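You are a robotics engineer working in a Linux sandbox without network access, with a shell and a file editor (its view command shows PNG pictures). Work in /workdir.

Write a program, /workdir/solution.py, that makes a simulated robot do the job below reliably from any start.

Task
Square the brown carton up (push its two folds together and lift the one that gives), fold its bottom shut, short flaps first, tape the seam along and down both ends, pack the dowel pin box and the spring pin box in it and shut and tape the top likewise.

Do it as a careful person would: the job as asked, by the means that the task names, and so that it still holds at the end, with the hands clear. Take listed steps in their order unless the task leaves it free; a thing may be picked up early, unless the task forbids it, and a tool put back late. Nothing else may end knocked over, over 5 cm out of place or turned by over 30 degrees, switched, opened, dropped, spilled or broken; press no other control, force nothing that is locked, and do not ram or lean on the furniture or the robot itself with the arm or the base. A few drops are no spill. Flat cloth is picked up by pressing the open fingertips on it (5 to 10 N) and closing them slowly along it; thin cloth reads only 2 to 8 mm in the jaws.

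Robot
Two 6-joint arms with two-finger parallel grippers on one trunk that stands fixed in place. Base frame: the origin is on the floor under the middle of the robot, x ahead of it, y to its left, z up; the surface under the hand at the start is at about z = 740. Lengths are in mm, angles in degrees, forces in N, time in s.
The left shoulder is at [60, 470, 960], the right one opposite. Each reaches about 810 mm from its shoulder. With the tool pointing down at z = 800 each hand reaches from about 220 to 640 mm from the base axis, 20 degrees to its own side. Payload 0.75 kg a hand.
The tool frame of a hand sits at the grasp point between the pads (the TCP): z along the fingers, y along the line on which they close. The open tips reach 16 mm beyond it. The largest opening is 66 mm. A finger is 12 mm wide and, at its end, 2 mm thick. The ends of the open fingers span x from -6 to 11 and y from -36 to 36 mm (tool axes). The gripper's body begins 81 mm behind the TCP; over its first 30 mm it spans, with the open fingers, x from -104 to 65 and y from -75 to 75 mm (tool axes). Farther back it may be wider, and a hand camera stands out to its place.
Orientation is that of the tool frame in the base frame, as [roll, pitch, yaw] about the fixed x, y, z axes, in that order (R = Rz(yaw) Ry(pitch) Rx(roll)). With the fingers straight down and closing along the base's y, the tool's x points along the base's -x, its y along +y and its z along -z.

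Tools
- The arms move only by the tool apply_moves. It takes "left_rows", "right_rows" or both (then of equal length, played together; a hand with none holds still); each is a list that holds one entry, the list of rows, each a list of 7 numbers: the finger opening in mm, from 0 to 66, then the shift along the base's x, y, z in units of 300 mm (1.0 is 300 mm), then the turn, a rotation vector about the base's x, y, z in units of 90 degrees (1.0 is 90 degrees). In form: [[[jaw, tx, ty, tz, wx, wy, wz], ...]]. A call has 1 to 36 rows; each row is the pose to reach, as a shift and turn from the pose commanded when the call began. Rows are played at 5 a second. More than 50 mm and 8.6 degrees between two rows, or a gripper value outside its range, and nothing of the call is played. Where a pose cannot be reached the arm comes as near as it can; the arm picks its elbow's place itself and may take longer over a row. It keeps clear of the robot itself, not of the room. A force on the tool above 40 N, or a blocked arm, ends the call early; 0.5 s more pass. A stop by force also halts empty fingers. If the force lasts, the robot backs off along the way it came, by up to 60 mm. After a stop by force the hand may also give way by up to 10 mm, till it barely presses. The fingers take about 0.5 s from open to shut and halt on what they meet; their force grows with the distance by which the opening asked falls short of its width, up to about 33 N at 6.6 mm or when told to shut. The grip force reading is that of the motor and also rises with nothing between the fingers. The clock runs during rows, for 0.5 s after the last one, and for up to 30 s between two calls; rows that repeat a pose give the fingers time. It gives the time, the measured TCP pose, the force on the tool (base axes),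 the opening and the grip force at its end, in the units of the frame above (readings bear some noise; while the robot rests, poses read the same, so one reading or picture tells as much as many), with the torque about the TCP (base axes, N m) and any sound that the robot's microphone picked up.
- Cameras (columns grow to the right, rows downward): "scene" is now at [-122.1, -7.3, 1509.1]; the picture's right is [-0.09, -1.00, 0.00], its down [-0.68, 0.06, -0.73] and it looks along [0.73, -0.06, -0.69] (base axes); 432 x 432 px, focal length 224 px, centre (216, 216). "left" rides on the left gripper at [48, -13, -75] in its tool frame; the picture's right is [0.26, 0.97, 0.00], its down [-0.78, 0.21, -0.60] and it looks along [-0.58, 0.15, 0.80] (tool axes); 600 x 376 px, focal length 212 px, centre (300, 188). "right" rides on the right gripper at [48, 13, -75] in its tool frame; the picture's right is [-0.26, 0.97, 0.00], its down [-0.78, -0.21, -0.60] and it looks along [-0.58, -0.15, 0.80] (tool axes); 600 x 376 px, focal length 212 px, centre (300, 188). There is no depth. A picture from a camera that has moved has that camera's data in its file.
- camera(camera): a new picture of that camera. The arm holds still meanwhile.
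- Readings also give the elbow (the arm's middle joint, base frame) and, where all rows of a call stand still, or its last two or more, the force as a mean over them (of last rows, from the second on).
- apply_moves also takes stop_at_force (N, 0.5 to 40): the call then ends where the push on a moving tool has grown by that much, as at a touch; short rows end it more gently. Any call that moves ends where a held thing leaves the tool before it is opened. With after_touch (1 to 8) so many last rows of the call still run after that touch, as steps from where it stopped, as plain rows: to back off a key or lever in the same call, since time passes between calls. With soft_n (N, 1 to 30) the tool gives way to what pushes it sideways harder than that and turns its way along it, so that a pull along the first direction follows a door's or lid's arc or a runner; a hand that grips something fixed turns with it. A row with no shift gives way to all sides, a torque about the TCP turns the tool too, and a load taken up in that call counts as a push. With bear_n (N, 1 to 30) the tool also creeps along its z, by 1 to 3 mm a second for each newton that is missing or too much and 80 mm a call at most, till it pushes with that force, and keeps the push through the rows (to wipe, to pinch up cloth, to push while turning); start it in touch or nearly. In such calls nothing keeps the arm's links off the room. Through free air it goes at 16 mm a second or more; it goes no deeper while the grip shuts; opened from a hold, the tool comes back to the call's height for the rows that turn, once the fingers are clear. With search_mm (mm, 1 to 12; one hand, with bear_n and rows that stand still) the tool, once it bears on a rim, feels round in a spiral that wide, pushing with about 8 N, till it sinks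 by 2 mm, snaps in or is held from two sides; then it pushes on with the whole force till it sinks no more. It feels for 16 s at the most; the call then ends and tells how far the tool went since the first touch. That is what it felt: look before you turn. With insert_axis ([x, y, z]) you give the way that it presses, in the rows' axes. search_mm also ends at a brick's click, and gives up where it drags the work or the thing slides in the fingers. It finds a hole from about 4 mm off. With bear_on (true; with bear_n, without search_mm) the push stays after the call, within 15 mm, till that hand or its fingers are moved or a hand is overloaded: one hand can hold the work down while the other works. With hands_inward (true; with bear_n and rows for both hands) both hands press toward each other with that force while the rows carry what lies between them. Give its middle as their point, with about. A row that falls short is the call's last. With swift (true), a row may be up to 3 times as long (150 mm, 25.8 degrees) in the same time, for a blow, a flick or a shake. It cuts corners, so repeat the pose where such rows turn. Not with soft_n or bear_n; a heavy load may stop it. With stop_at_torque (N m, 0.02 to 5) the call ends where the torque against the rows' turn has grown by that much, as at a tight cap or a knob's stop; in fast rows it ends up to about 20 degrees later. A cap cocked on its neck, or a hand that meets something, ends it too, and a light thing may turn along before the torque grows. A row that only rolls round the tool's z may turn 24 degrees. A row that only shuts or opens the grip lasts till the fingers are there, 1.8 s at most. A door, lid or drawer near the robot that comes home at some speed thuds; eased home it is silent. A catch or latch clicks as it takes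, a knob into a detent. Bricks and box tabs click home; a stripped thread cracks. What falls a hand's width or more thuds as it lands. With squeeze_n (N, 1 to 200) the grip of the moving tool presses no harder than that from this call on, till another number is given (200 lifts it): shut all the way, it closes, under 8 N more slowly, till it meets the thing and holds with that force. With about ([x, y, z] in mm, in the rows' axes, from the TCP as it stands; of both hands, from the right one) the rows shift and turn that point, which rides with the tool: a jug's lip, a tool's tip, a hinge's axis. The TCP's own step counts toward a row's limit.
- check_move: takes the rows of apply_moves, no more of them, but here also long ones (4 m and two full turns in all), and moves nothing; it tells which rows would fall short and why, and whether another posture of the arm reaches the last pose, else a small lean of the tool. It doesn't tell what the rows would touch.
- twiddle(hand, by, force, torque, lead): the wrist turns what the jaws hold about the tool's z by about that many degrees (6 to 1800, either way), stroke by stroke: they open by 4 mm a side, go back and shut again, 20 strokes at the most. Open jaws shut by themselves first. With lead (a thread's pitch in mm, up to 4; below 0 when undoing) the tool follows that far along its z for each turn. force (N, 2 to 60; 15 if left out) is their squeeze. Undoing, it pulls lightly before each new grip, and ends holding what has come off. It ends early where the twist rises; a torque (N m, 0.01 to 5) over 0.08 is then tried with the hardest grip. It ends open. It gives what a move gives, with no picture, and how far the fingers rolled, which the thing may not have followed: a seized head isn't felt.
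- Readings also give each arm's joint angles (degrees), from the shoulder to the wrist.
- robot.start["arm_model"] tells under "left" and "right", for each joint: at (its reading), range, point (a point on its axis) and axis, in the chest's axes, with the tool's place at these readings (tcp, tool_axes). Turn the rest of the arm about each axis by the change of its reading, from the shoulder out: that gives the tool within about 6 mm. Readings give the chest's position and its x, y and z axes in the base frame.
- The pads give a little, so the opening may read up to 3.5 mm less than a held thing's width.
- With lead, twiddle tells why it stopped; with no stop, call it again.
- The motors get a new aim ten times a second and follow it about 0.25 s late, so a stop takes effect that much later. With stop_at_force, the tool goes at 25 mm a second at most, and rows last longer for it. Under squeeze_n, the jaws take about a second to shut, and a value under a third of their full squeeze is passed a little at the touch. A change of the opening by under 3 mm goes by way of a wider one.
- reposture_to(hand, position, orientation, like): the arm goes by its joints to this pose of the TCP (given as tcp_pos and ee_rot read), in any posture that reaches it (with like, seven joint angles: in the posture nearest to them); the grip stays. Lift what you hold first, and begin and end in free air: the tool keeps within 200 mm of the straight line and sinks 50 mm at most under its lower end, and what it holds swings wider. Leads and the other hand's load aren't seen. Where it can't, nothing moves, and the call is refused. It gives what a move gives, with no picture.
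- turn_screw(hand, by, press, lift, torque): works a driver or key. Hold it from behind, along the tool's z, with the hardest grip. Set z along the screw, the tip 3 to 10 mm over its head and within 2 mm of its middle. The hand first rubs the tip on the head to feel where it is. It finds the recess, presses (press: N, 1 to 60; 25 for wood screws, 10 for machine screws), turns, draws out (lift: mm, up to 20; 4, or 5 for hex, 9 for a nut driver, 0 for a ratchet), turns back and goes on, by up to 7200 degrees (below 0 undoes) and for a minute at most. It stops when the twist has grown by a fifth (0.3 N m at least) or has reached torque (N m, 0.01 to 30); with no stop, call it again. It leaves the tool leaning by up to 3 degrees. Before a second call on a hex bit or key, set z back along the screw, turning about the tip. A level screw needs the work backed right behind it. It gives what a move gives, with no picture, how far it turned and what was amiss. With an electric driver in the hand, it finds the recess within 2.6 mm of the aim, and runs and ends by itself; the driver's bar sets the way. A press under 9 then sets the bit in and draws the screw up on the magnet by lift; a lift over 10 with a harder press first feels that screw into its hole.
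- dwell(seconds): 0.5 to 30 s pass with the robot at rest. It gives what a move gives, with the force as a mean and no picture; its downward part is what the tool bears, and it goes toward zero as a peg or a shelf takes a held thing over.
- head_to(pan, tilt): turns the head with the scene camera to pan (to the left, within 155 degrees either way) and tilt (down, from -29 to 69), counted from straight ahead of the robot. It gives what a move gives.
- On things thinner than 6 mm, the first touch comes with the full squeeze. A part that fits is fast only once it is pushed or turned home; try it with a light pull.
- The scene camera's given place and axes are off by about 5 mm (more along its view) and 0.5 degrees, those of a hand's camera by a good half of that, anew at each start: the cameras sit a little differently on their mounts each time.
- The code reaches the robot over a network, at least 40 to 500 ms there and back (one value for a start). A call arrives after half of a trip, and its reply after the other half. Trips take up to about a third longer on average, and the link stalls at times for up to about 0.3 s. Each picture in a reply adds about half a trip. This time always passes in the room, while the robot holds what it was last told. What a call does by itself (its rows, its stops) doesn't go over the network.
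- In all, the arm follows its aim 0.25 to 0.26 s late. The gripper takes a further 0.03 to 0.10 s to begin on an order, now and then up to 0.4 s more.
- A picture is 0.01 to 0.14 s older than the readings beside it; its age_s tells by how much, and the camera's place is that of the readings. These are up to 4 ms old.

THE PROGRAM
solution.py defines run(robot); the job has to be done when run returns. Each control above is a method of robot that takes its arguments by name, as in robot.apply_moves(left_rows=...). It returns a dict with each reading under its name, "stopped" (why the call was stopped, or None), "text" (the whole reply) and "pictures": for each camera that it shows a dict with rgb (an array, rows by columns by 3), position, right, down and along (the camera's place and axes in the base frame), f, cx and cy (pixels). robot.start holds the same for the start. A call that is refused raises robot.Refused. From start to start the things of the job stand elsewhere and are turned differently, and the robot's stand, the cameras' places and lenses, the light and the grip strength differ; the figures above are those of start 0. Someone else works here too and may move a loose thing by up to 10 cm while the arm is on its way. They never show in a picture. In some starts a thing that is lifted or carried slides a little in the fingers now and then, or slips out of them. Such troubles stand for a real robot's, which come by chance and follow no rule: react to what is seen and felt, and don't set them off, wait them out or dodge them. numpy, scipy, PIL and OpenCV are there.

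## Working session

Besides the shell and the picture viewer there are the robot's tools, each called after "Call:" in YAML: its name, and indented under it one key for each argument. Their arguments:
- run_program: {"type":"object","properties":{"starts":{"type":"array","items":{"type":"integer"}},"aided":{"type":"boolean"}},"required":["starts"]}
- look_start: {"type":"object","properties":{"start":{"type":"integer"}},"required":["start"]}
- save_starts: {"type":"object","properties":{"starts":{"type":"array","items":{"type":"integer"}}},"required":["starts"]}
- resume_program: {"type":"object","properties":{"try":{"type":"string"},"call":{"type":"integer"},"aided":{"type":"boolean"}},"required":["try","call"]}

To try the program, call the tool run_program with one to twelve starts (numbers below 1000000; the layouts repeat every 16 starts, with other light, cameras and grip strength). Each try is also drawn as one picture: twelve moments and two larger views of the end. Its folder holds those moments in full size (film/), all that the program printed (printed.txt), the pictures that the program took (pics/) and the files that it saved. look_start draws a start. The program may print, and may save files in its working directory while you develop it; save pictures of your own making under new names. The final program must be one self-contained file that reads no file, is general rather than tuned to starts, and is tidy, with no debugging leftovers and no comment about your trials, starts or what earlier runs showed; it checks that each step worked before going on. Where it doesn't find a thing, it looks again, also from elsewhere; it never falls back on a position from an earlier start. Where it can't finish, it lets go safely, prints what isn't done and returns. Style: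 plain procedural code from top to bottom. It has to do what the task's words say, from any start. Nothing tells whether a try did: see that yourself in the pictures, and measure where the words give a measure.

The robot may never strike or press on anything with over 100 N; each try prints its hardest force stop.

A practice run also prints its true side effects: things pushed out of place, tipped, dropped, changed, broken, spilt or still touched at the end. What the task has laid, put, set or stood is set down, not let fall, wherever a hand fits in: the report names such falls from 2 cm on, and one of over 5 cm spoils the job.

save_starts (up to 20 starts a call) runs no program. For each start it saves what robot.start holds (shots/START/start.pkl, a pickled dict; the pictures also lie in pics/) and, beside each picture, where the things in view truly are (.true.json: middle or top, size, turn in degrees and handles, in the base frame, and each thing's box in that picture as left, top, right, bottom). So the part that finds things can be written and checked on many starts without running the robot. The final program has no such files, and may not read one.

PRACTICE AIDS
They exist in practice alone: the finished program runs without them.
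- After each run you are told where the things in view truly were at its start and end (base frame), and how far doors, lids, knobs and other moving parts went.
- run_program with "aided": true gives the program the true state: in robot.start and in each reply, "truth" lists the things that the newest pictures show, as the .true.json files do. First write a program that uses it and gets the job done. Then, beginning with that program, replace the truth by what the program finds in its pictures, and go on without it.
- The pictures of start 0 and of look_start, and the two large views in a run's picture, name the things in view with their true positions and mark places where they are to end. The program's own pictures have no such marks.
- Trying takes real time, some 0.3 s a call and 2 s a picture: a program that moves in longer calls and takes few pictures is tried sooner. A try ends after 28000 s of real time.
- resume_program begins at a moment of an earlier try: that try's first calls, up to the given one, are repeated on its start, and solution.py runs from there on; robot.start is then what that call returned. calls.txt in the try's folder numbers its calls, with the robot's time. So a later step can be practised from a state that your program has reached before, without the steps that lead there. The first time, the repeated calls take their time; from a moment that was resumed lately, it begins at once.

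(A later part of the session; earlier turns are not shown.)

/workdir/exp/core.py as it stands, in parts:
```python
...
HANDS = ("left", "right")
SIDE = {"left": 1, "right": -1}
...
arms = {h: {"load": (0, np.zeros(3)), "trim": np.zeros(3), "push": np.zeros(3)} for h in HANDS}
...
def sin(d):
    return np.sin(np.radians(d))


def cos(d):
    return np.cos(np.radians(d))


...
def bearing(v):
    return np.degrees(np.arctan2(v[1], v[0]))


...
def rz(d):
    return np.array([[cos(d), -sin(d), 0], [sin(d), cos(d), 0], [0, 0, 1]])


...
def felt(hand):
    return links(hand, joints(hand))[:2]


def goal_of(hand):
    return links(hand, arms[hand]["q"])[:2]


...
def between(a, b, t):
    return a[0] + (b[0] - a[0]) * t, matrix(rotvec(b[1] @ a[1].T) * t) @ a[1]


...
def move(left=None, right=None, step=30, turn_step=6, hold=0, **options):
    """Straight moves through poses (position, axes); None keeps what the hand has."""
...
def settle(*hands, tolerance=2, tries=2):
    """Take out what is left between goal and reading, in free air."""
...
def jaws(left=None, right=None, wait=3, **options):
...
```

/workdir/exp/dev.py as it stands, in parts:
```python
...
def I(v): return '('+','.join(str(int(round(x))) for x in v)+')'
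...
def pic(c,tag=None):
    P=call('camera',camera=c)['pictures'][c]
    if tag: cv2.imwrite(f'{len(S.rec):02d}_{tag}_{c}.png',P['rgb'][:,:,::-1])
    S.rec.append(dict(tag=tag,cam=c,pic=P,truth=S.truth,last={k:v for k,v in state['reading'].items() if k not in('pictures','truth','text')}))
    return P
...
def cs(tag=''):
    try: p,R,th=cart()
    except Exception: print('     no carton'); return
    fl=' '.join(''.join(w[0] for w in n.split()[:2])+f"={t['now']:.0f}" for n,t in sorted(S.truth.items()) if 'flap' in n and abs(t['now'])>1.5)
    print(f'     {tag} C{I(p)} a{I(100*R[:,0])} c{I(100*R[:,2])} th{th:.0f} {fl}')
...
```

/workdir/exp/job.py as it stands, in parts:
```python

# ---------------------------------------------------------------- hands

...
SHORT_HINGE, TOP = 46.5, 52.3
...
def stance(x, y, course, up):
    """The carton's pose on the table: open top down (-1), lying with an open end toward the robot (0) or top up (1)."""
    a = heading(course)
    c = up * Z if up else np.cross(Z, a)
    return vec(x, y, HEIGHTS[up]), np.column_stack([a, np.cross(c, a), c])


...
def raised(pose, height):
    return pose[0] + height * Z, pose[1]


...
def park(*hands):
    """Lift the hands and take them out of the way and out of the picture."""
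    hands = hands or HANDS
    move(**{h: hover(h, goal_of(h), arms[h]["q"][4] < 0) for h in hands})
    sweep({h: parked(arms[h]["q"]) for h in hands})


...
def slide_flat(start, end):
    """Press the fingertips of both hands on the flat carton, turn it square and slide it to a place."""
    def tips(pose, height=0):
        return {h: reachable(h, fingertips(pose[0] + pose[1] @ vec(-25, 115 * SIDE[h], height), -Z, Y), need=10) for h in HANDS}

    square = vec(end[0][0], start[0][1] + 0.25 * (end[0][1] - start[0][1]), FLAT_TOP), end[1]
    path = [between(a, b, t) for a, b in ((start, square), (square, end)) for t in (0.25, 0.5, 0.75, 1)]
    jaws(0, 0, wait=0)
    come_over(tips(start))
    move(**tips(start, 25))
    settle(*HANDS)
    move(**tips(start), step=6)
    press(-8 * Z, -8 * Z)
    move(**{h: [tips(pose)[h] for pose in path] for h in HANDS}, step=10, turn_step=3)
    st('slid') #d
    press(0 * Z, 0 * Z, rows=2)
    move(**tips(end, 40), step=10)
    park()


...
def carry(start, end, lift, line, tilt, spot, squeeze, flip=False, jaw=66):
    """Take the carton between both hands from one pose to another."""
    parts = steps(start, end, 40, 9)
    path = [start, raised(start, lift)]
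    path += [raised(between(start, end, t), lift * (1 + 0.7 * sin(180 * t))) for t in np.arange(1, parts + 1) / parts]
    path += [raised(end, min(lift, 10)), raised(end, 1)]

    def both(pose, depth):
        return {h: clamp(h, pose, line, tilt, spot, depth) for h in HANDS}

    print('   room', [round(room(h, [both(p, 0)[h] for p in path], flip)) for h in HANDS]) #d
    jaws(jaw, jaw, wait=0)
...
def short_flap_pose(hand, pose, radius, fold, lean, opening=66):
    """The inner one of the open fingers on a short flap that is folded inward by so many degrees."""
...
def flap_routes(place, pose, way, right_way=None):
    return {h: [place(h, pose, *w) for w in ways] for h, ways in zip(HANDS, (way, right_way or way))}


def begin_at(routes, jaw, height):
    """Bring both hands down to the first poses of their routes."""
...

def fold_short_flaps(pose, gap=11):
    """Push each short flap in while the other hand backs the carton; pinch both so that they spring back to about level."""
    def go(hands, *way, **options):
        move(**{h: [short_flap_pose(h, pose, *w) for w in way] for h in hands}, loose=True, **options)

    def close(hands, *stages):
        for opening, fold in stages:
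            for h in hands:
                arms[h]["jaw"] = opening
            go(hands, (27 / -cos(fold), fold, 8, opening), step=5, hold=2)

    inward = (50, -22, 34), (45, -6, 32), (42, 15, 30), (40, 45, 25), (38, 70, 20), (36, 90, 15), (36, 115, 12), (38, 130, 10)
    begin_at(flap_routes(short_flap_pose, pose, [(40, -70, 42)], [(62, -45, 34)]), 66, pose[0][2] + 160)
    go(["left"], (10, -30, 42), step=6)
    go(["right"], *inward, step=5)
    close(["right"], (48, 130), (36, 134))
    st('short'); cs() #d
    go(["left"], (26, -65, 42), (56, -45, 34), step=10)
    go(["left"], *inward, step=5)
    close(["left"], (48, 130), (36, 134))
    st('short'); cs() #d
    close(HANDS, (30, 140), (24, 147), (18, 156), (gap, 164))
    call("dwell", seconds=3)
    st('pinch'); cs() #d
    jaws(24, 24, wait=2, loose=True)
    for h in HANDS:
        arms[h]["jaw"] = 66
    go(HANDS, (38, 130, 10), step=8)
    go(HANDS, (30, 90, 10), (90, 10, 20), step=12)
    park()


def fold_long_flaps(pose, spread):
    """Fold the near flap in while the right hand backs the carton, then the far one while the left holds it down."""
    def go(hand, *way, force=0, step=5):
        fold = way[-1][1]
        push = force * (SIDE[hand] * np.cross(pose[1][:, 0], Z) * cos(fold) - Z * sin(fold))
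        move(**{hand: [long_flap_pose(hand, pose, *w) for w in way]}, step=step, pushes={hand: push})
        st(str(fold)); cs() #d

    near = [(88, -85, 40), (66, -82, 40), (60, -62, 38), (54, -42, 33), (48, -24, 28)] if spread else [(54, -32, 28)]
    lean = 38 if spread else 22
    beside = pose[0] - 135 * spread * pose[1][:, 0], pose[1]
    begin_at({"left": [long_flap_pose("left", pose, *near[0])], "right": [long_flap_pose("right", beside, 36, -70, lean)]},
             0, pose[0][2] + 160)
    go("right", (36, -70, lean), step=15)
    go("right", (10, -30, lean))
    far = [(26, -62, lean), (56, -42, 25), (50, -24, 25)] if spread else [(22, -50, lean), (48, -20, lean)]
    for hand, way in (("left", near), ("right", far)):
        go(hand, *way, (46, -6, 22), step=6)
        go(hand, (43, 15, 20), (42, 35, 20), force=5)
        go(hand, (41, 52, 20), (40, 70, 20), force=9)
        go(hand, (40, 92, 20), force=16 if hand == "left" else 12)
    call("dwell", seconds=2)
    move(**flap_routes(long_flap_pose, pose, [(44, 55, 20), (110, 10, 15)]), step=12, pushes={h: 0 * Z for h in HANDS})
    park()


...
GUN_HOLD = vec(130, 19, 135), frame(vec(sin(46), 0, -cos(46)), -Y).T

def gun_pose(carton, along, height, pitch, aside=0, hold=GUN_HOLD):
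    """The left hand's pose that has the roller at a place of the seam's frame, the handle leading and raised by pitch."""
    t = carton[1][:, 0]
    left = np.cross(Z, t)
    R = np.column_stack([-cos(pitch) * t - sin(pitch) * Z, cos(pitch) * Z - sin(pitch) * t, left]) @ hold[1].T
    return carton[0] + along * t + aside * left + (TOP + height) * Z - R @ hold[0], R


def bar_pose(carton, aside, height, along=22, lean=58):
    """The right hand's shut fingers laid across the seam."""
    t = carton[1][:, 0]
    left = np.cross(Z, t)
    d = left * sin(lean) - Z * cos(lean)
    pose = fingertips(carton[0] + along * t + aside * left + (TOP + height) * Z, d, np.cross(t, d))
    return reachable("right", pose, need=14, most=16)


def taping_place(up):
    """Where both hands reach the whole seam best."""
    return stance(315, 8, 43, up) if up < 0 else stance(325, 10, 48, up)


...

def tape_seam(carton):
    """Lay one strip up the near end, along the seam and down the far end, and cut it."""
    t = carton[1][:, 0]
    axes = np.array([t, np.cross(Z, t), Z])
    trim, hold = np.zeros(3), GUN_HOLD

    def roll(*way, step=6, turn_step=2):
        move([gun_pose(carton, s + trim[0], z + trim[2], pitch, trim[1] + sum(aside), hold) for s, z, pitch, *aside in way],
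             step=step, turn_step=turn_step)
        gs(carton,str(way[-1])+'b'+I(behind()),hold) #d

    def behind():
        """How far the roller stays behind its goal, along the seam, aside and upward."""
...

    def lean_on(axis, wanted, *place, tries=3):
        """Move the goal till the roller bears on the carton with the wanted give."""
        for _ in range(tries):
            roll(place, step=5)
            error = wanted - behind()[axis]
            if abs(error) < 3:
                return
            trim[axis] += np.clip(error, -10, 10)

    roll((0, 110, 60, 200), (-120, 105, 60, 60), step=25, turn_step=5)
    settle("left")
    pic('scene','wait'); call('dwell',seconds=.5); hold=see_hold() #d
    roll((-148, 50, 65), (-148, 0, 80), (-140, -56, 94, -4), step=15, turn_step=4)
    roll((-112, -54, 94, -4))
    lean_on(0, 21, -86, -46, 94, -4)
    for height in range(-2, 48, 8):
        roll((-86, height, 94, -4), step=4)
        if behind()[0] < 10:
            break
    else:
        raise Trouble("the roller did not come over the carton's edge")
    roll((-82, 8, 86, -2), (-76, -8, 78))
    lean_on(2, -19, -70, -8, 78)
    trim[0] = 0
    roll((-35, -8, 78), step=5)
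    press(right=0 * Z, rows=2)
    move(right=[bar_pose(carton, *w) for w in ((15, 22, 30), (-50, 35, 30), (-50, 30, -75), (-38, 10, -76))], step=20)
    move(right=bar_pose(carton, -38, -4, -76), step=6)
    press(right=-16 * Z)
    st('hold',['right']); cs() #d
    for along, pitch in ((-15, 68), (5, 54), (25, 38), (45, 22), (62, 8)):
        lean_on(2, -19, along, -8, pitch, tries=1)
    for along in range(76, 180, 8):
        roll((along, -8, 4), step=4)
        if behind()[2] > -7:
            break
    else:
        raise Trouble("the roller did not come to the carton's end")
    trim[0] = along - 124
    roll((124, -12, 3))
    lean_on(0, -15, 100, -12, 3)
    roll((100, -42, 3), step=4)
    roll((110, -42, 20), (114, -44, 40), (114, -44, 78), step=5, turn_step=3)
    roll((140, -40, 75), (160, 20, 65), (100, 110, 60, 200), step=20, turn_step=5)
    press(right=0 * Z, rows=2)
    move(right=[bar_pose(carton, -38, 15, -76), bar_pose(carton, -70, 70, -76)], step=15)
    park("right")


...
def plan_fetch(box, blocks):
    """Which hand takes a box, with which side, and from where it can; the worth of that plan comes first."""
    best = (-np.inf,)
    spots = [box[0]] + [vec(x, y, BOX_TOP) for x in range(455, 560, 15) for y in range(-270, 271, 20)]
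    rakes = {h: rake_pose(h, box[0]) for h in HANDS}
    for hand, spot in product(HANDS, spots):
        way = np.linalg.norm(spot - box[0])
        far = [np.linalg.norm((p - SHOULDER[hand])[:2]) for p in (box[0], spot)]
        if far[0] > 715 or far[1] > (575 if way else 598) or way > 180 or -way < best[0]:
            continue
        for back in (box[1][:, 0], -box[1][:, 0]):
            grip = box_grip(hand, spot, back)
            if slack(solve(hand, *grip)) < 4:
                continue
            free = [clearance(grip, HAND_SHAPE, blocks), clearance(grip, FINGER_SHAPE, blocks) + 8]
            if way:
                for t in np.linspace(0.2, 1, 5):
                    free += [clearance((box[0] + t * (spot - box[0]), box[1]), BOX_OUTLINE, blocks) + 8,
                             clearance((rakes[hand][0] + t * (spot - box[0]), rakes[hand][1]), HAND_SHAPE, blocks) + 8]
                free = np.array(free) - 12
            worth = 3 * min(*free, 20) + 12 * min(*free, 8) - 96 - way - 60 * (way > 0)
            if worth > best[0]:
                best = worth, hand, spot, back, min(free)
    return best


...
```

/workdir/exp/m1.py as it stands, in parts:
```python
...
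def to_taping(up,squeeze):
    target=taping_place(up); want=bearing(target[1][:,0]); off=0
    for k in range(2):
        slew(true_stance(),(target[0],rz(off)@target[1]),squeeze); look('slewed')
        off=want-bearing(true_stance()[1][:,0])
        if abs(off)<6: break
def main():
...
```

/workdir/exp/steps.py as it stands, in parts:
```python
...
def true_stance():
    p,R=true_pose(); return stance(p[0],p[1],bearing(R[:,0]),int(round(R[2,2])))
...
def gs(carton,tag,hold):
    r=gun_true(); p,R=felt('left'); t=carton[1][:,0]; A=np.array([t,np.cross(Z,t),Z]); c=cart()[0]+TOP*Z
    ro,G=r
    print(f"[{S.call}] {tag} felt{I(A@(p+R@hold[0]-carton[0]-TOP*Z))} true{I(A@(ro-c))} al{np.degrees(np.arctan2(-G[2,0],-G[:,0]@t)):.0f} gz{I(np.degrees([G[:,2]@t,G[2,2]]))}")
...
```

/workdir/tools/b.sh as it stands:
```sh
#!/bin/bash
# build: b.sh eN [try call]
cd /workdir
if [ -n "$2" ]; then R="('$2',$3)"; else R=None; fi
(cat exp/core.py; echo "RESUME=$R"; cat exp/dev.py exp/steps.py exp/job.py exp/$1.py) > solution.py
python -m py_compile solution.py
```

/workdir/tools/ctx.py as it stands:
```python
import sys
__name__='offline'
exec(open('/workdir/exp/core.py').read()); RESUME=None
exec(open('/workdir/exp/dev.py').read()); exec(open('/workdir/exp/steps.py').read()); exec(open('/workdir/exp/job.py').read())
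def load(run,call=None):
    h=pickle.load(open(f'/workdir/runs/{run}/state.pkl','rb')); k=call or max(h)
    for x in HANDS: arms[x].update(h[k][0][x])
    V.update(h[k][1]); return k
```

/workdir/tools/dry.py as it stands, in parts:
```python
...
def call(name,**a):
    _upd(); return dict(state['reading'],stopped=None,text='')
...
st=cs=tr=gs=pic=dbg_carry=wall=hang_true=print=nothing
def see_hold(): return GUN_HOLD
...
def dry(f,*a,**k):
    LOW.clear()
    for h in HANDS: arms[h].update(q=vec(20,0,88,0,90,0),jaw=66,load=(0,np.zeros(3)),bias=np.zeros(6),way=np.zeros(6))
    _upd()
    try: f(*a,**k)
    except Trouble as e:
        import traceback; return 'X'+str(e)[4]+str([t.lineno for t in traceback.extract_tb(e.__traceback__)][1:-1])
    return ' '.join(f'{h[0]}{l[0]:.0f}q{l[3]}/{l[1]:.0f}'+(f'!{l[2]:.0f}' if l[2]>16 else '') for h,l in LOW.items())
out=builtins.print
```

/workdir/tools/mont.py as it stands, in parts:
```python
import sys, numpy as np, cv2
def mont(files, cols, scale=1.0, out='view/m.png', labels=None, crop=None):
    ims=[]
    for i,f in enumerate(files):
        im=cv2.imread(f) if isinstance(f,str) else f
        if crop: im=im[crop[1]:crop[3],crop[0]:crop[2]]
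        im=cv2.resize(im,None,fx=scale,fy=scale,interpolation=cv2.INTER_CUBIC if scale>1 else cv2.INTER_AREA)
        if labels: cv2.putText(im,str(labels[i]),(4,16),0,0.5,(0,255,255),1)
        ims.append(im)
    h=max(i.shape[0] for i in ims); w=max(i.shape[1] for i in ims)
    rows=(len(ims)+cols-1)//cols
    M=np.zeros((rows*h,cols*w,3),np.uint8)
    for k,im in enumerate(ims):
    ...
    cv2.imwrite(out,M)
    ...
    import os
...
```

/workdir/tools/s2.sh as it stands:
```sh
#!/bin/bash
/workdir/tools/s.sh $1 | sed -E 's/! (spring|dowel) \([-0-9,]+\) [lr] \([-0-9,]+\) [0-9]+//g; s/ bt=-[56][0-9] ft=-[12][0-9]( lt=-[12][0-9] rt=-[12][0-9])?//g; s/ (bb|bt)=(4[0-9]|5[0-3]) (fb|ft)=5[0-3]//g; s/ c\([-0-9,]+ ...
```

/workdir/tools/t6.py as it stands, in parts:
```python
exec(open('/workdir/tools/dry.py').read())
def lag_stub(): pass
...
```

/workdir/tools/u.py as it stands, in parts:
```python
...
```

```bash
cd /workdir && for r in 084_start10 084_start9; do for st in 6 16; do awk "/== $st /,/== $((st+1)) /" runs/$r/log.txt | sed -n '/(76, -8, 4)/,/(100, 110/p' | tr '\n' '#' | sed 's/#   ~/ ~>/g' | tr '#' '\n' | tail -9 | cut -c1-130; echo; done; done | head -42; python tools/mont.py view/a.png 3 0.6 runs/084_start{1,9,10}/*_end_left.png
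```

```text
[218] (108, -8, 4)b(2,0,-14) felt(106,0,-17) true(89,13,12) al-5 gz(4,0)
[219] (116, -8, 4)b(2,0,-14) felt(114,0,-17) true(98,11,11) al-4 gz(3,1)
[220] (124, -8, 4)b(-3,1,-8) felt(127,-1,-24) true(111,9,5) al-4 gz(3,0)
[221] (132, -8, 4)b(-1,-1,-1) felt(133,1,-30) true(118,13,-14) al1 gz(4,1)
[222] (124, -12, 3)b(0,-1,-1) felt(132,1,-35) true(118,12,-19) al0 gz(4,0) ~>rip
[223] (100, -12, 3)b(-13,3,-1) felt(121,-3,-35) true(116,18,-22) al1 gz(8,-2)
[224] (100, -42, 3)b(-6,3,-1) felt(114,-3,-64) true(117,39,-46) al-0 gz(16,-3) ~>snap
[226] (114, -44, 78)b(-16,10,-15) felt(138,-10,-52) true(153,30,-47) al84 gz(8,14)
[227] (100, 110, 60, 200)b(0,1,-1) felt(108,199,88) true(107,220,90) al59 gz(4,9)

[530] (124, -8, 4)b(0,1,-7) felt(124,-1,-32) true(109,20,7) al-6 gz(5,1)
[531] (132, -8, 4)b(1,-1,-2) felt(131,1,-37) true(118,27,-15) al0 gz(7,1)
[532] (124, -12, 3)b(1,-1,-1) felt(131,1,-42) true(118,26,-17) al-1 gz(7,1)
[533] (100, -12, 3)b(-3,2,-1) felt(111,-2,-42) true(118,76,-25) al1 gz(23,-3)
[534] (100, -12, 3)b(-6,3,0) felt(104,-3,-43) true(118,85,-25) al1 gz(27,-4)
[535] (100, -12, 3)b(-3,2,-1) felt(93,-2,-42) true(115,95,-27) al2 gz(31,-4)
[536] (100, -42, 3)b(0,-1,-2) felt(79,1,-71) true(107,105,-52) al1 gz(33,-4)
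[538] (114, -44, 78)b(-9,6,-5) felt(103,-6,-70) true(143,109,-18) al94 gz(13,38)
[539] (100, 110, 60, 200)b(0,2,-1) felt(79,198,80) true(78,270,93) al58 gz(12,19)

[205] (108, -8, 4)b(1,1,-17) felt(107,-1,-1) true(96,10,11) al-3 gz(3,1)
[206] (116, -8, 4)b(-4,1,-13) felt(120,-1,-5) true(109,10,9) al-3 gz(3,1)
[207] (124, -8, 4)b(-3,0,-3) felt(127,0,-15) true(116,13,-6) al0 gz(4,1)
[208] (124, -12, 3)b(-3,0,-1) felt(127,0,-21) true(116,10,-14) al1 gz(3,0) ~>rip
[209] (100, -12, 3)b(-24,8,-2) felt(124,-8,-20) true(116,10,-14) al1 gz(3,0)
[210] (100, -12, 3)b(-14,4,-3) felt(124,-4,-19) true(116,14,-15) al1 gz(4,-1) ~>rip, rip
[211] (100, -42, 3)b(-15,5,-5) felt(124,-5,-46) true(116,13,-42) al1 gz(5,-1)
[213] (114, -44, 78)b(-12,9,-9) felt(135,-9,-45) true(140,-2,-46) al80 gz(0,2) ~>snap
[214] (100, 110, 60, 200)b(1,1,0) felt(108,199,101) true(108,208,99) al59 gz(2,4)

[535] (108, -8, 4)b(2,2,-15) felt(106,-2,-4) true(94,17,12) al-3 gz(4,2)
[536] (116, -8, 4)b(0,1,-10) felt(116,-1,-9) true(104,18,7) al-2 gz(4,2)
[537] (124, -8, 4)b(-2,0,-6) felt(126,0,-13) true(115,20,-1) al-0 gz(4,2)
[538] (124, -12, 3)b(-2,-1,-2) felt(126,1,-21) true(116,21,-10) al-0 gz(5,1)
[539] (100, -12, 3)b(-25,8,-4) felt(125,-8,-19) true(116,20,-13) al2 gz(4,0)
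[540] (100, -12, 3)b(-14,2,-2) felt(124,-2,-21) true(116,26,-14) al2 gz(6,0)
[541] (100, -42, 3)b(-13,1,-4) felt(123,-1,-49) true(117,32,-43) al2 gz(8,0) ~>snap
[543] (114, -44, 78)b(-10,6,-6) felt(134,-6,-49) true(139,27,-44) al80 gz(4,9)
[544] (100, 110, 60, 200)b(0,0,-1) felt(109,200,100) true(112,233,103) al60 gz(4,9)
```

View /workdir/view/a.png

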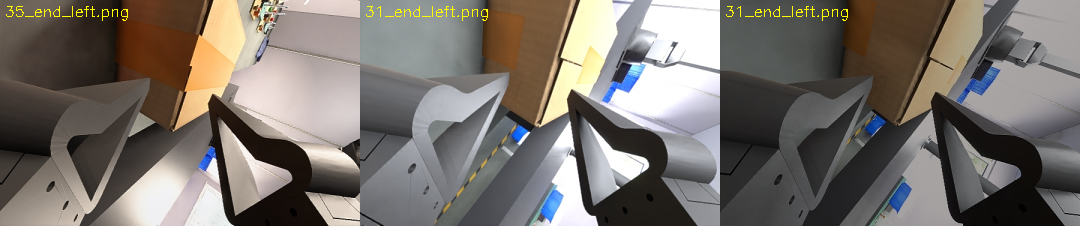

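```bash
cd /workdir && python - <<'E'
s=open('exp/job.py').read()
def rep(a,b,n=1):
    global s
    assert s.count(a)>=1,a
    s=s.replace(a,b)
# short flaps
old=s[s.index('def fold_short_flaps'):s.index('def fold_long_flaps')]
new='''def fold_short_flaps(pose, gap=11):
    """Push each short flap in while the other hand backs the carton; pinch both so that they spring back to about level."""
    def go(hands, *way, **options):
        move(**{h: [short_flap_pose(h, pose, *w) for w in way] for h in hands}, **options)

    inward = (50, -22, 34), (45, -6, 32), (42, 15, 30), (40, 45, 25), (38, 70, 20), (37, 90, 15), (38, 112, 12)
    astride = 46, 128, 8
    begin_at(flap_routes(short_flap_pose, pose, [(40, -70, 42)], [(62, -45, 34)]), 66, pose[0][2] + 160)
    go(["left"], (10, -30, 42), step=6)
    go(["right"], *inward, step=5)
    st('short'); cs() #d
    go(["right"], (40, 70, 15), (50, 20, 25), (40, -50, 38), (28, -115, 42), step=12)
    go(["right"], (13, -155, 42), step=6)
    go(["left"], (26, -65, 42), (56, -45, 34), step=10)
    go(["left"], *inward, astride, step=5)
    st('short'); cs() #d
    go(["right"], (28, -115, 42), (45, -40, 35), (60, 20, 20), step=12)
    go(["right"], (45, 50, 15), (38, 90, 12), (38, 112, 10), astride, step=5)
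    st('astride'); cs() #d
    for opening in (50, 36, 24, 16, gap):
        jaws(opening, opening, wait=1)
    call("dwell", seconds=3)
    st('pinch'); cs() #d
    jaws(24, 24, wait=2)
    jaws(66, 66, wait=2)
    go(HANDS, (38, 112, 10), (30, 90, 10), (90, 10, 20), step=12)
    park()


'''
s=s.replace(old,new)
# carry
rep('''    path = [start, raised(start, lift)]''','''    path = [start, start, start, raised(start, lift)]''')
rep('''    settle(*HANDS)
    for k, pose in enumerate(path):
        move(**both(pose, squeeze), step=12 if 0 < k < len(path) - 1 else 6, turn_step=4)''','''    settle(*HANDS)
    for h in HANDS:
        arms[h]["trim"] = SIDE[h] * 0.6 * squeeze * start[1][:, 0]
    for k, pose in enumerate(path):
        move(**both(pose, squeeze), step=12 if 0 < k < len(path) - 1 else 6, turn_step=4)''')
# fetch
rep('''far[1] > (575 if way else 598)''','''far[1] > (565 if way else 580)''')
# gun
old=s[s.index('def gun_pose'):s.index('def bar_pose')]
new='''def gun_pose(carton, along, height, pitch, aside=0, hold=GUN_HOLD):
    """The left hand's pose that has the roller at a place of the seam's frame, the handle leading and raised by pitch.

    A low handle also points a little to the left, so that a push on the roller keeps the gun against its stop in the hand."""
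    t = carton[1][:, 0]
    left = np.cross(Z, t)
    gun = np.column_stack([-cos(pitch) * t - sin(pitch) * Z, cos(pitch) * Z - sin(pitch) * t, left])
    R = rz(np.interp(pitch, [10, 50], [6, 0])) @ gun @ hold[1].T
    return carton[0] + along * t + aside * left + (TOP + height) * Z - R @ hold[0], R


'''
s=s.replace(old,new)
old=s[s.index('    trim, hold = np.zeros(3), GUN_HOLD'):s.index('    def lean_on')]
new='''    trim, holds, now = np.zeros(3), [GUN_HOLD, GUN_HOLD], [60]

    def hold(pitch):
        return between(*holds, np.interp(pitch, [10, 78], [0, 1]))

    def roll(*way, step=6, turn_step=2):
        now[0] = way[-1][2]
        move([gun_pose(carton, s + trim[0], z + trim[2], pitch, trim[1] + sum(aside), hold(pitch)) for s, z, pitch, *aside in way],
             step=step, turn_step=turn_step)
        gs(carton,str(way[-1])+'b'+I(behind()),hold(now[0])) #d

    def behind():
        """How far the roller stays behind its goal, along the seam, aside and upward."""
        (p, R), (p_felt, R_felt) = goal_of("left"), felt("left")
        return axes @ (p - p_felt + (R - R_felt) @ hold(now[0])[0])

'''
s=s.replace(old,new)
old=s[s.index('    roll((0, 110, 60, 200), (-120'):s.index('    roll((-112, -54')]
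new='''    roll((0, 110, 60, 200), (40, 80, 30, 100), (90, 45, 10, 25), step=25, turn_step=5)
    pic('scene','wait'); call('dwell',seconds=.5); holds[0]=see_hold() #d
    roll((20, 85, 45, 60), (-115, 60, 78, 25), step=25, turn_step=5)
    pic('scene','wait'); call('dwell',seconds=.5); holds[1]=see_hold() #d
    roll((-148, 35, 78), (-148, 0, 84), (-140, -56, 94, -4), step=15, turn_step=4)
'''
s=s.replace(old,new)
rep('''        lean_on(2, -19, along, -8, pitch, tries=1)''','''        lean_on(2, np.interp(pitch, [10, 50], [-15, -19]), along, -8, pitch, tries=1)''')
rep('''    lean_on(0, -15, 100, -12, 3)''','''    lean_on(0, -15, 102, -12, 3, tries=2)''')
rep('''roll((100, -42, 3), step=4)''','''roll((102, -42, 3), step=4)''')
open('exp/job.py','w').write(s)
m=open('exp/m1.py').read()
m=m.replace("if abs(off)<6: break","if abs(off)<6 and np.linalg.norm(true_stance()[0]-target[0])<20: break")
open('exp/m1.py','w').write(m)
E
cat > tools/t7.py <<'E'
exec(open('/workdir/tools/dry.py').read())
exec(open('/workdir/exp/job.py').read().split('def tape_seam')[1].join(['def tape_seam','']).split('# ------')[0].replace('trim[axis] += np.clip(error, -10, 10)','return').replace('if behind()[2] > -7','if along>130').replace('if behind()[0] < 10','if height>25'))
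for up in(-1,1):
  c=taping_place(up)
  for dx,dy in((0,0),(-15,-15),(15,-15),(15,15),(-15,15)): out(up,dx,dy,' | '.join(dry(tape_seam,stance(c[0][0]+dx,c[0][1]+dy,bearing(c[1][:,0])+d,up)) for d in(-6,0,6)))
for x,y,c in((329,-31,82),(329,-31,90),(329,-31,102),(350,-45,90),(320,-15,85),(320,-60,98)):
    out(x,y,c,dry(fold_short_flaps,stance(x,y,c,1)),dry(fold_short_flaps,stance(x,y,c,-1)))
E
python tools/t7.py
```

```text
-1 0 0 l18q1/66 r27q1/68 | l24q1/60 r23q1/59 | l29q1/52 r17q1/46
-1 -15 -15 l20q1/62 r32q1/76 | l26q1/54 r28q1/67 | l27q2/45 r23q1/57
-1 15 -15 l15q1/60 r27q1/67 | l22q1/53 r23q1/57 | l25q2/43 r16q1/44
-1 15 15 l16q1/69 r22q1/59 | l22q1/64 r18q1/48 | l28q1/57 r15q1/42
-1 -15 15 l20q1/72 r27q1/68 | l26q1/66 r23q1/60 | l31q1/59 r17q1/47
1 0 0 l12q1/75 r17q1/60 | l17q1/69 r14q1/56 | l21q1/59!17 r13q1/52
1 -15 -15 l14q1/71 r21q1/69 | l18q1/63 r17q1/59 | l22q1/53!18 r14q1/55
1 15 -15 l10q1/69 r16q1/58 | l15q1/62 r14q1/54 | l20q1/51!16 r12q1/50
1 15 15 l10q1/79 r14q1/56 | l15q1/73 r13q1/53 | l20q1/65 r6q1/38
1 -15 15 l14q1/80 r17q1/61 | l18q1/74 r15q1/55 | l22q1/66!17 r13q1/53
329 -31 82 l34q1/81 r34q4/88 l34q4/81 r34q4/88
329 -31 90 l34q4/87 r34q4/88 l34q4/86 r34q4/88
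329 -31 102 l34q4/88 r34q4/88 l34q4/88 r34q4/88
350 -45 90 l32q1/80 r34q4/88 l34q4/78 r34q4/88
320 -15 85 l34q4/88 r34q4/88 l34q4/88 r34q4/88
320 -60 98 l34q4/87 r34q4/88 l34q4/83 r34q4/88
```

```bash
cd /workdir && tools/b.sh m1
```

```text
(no output)
```

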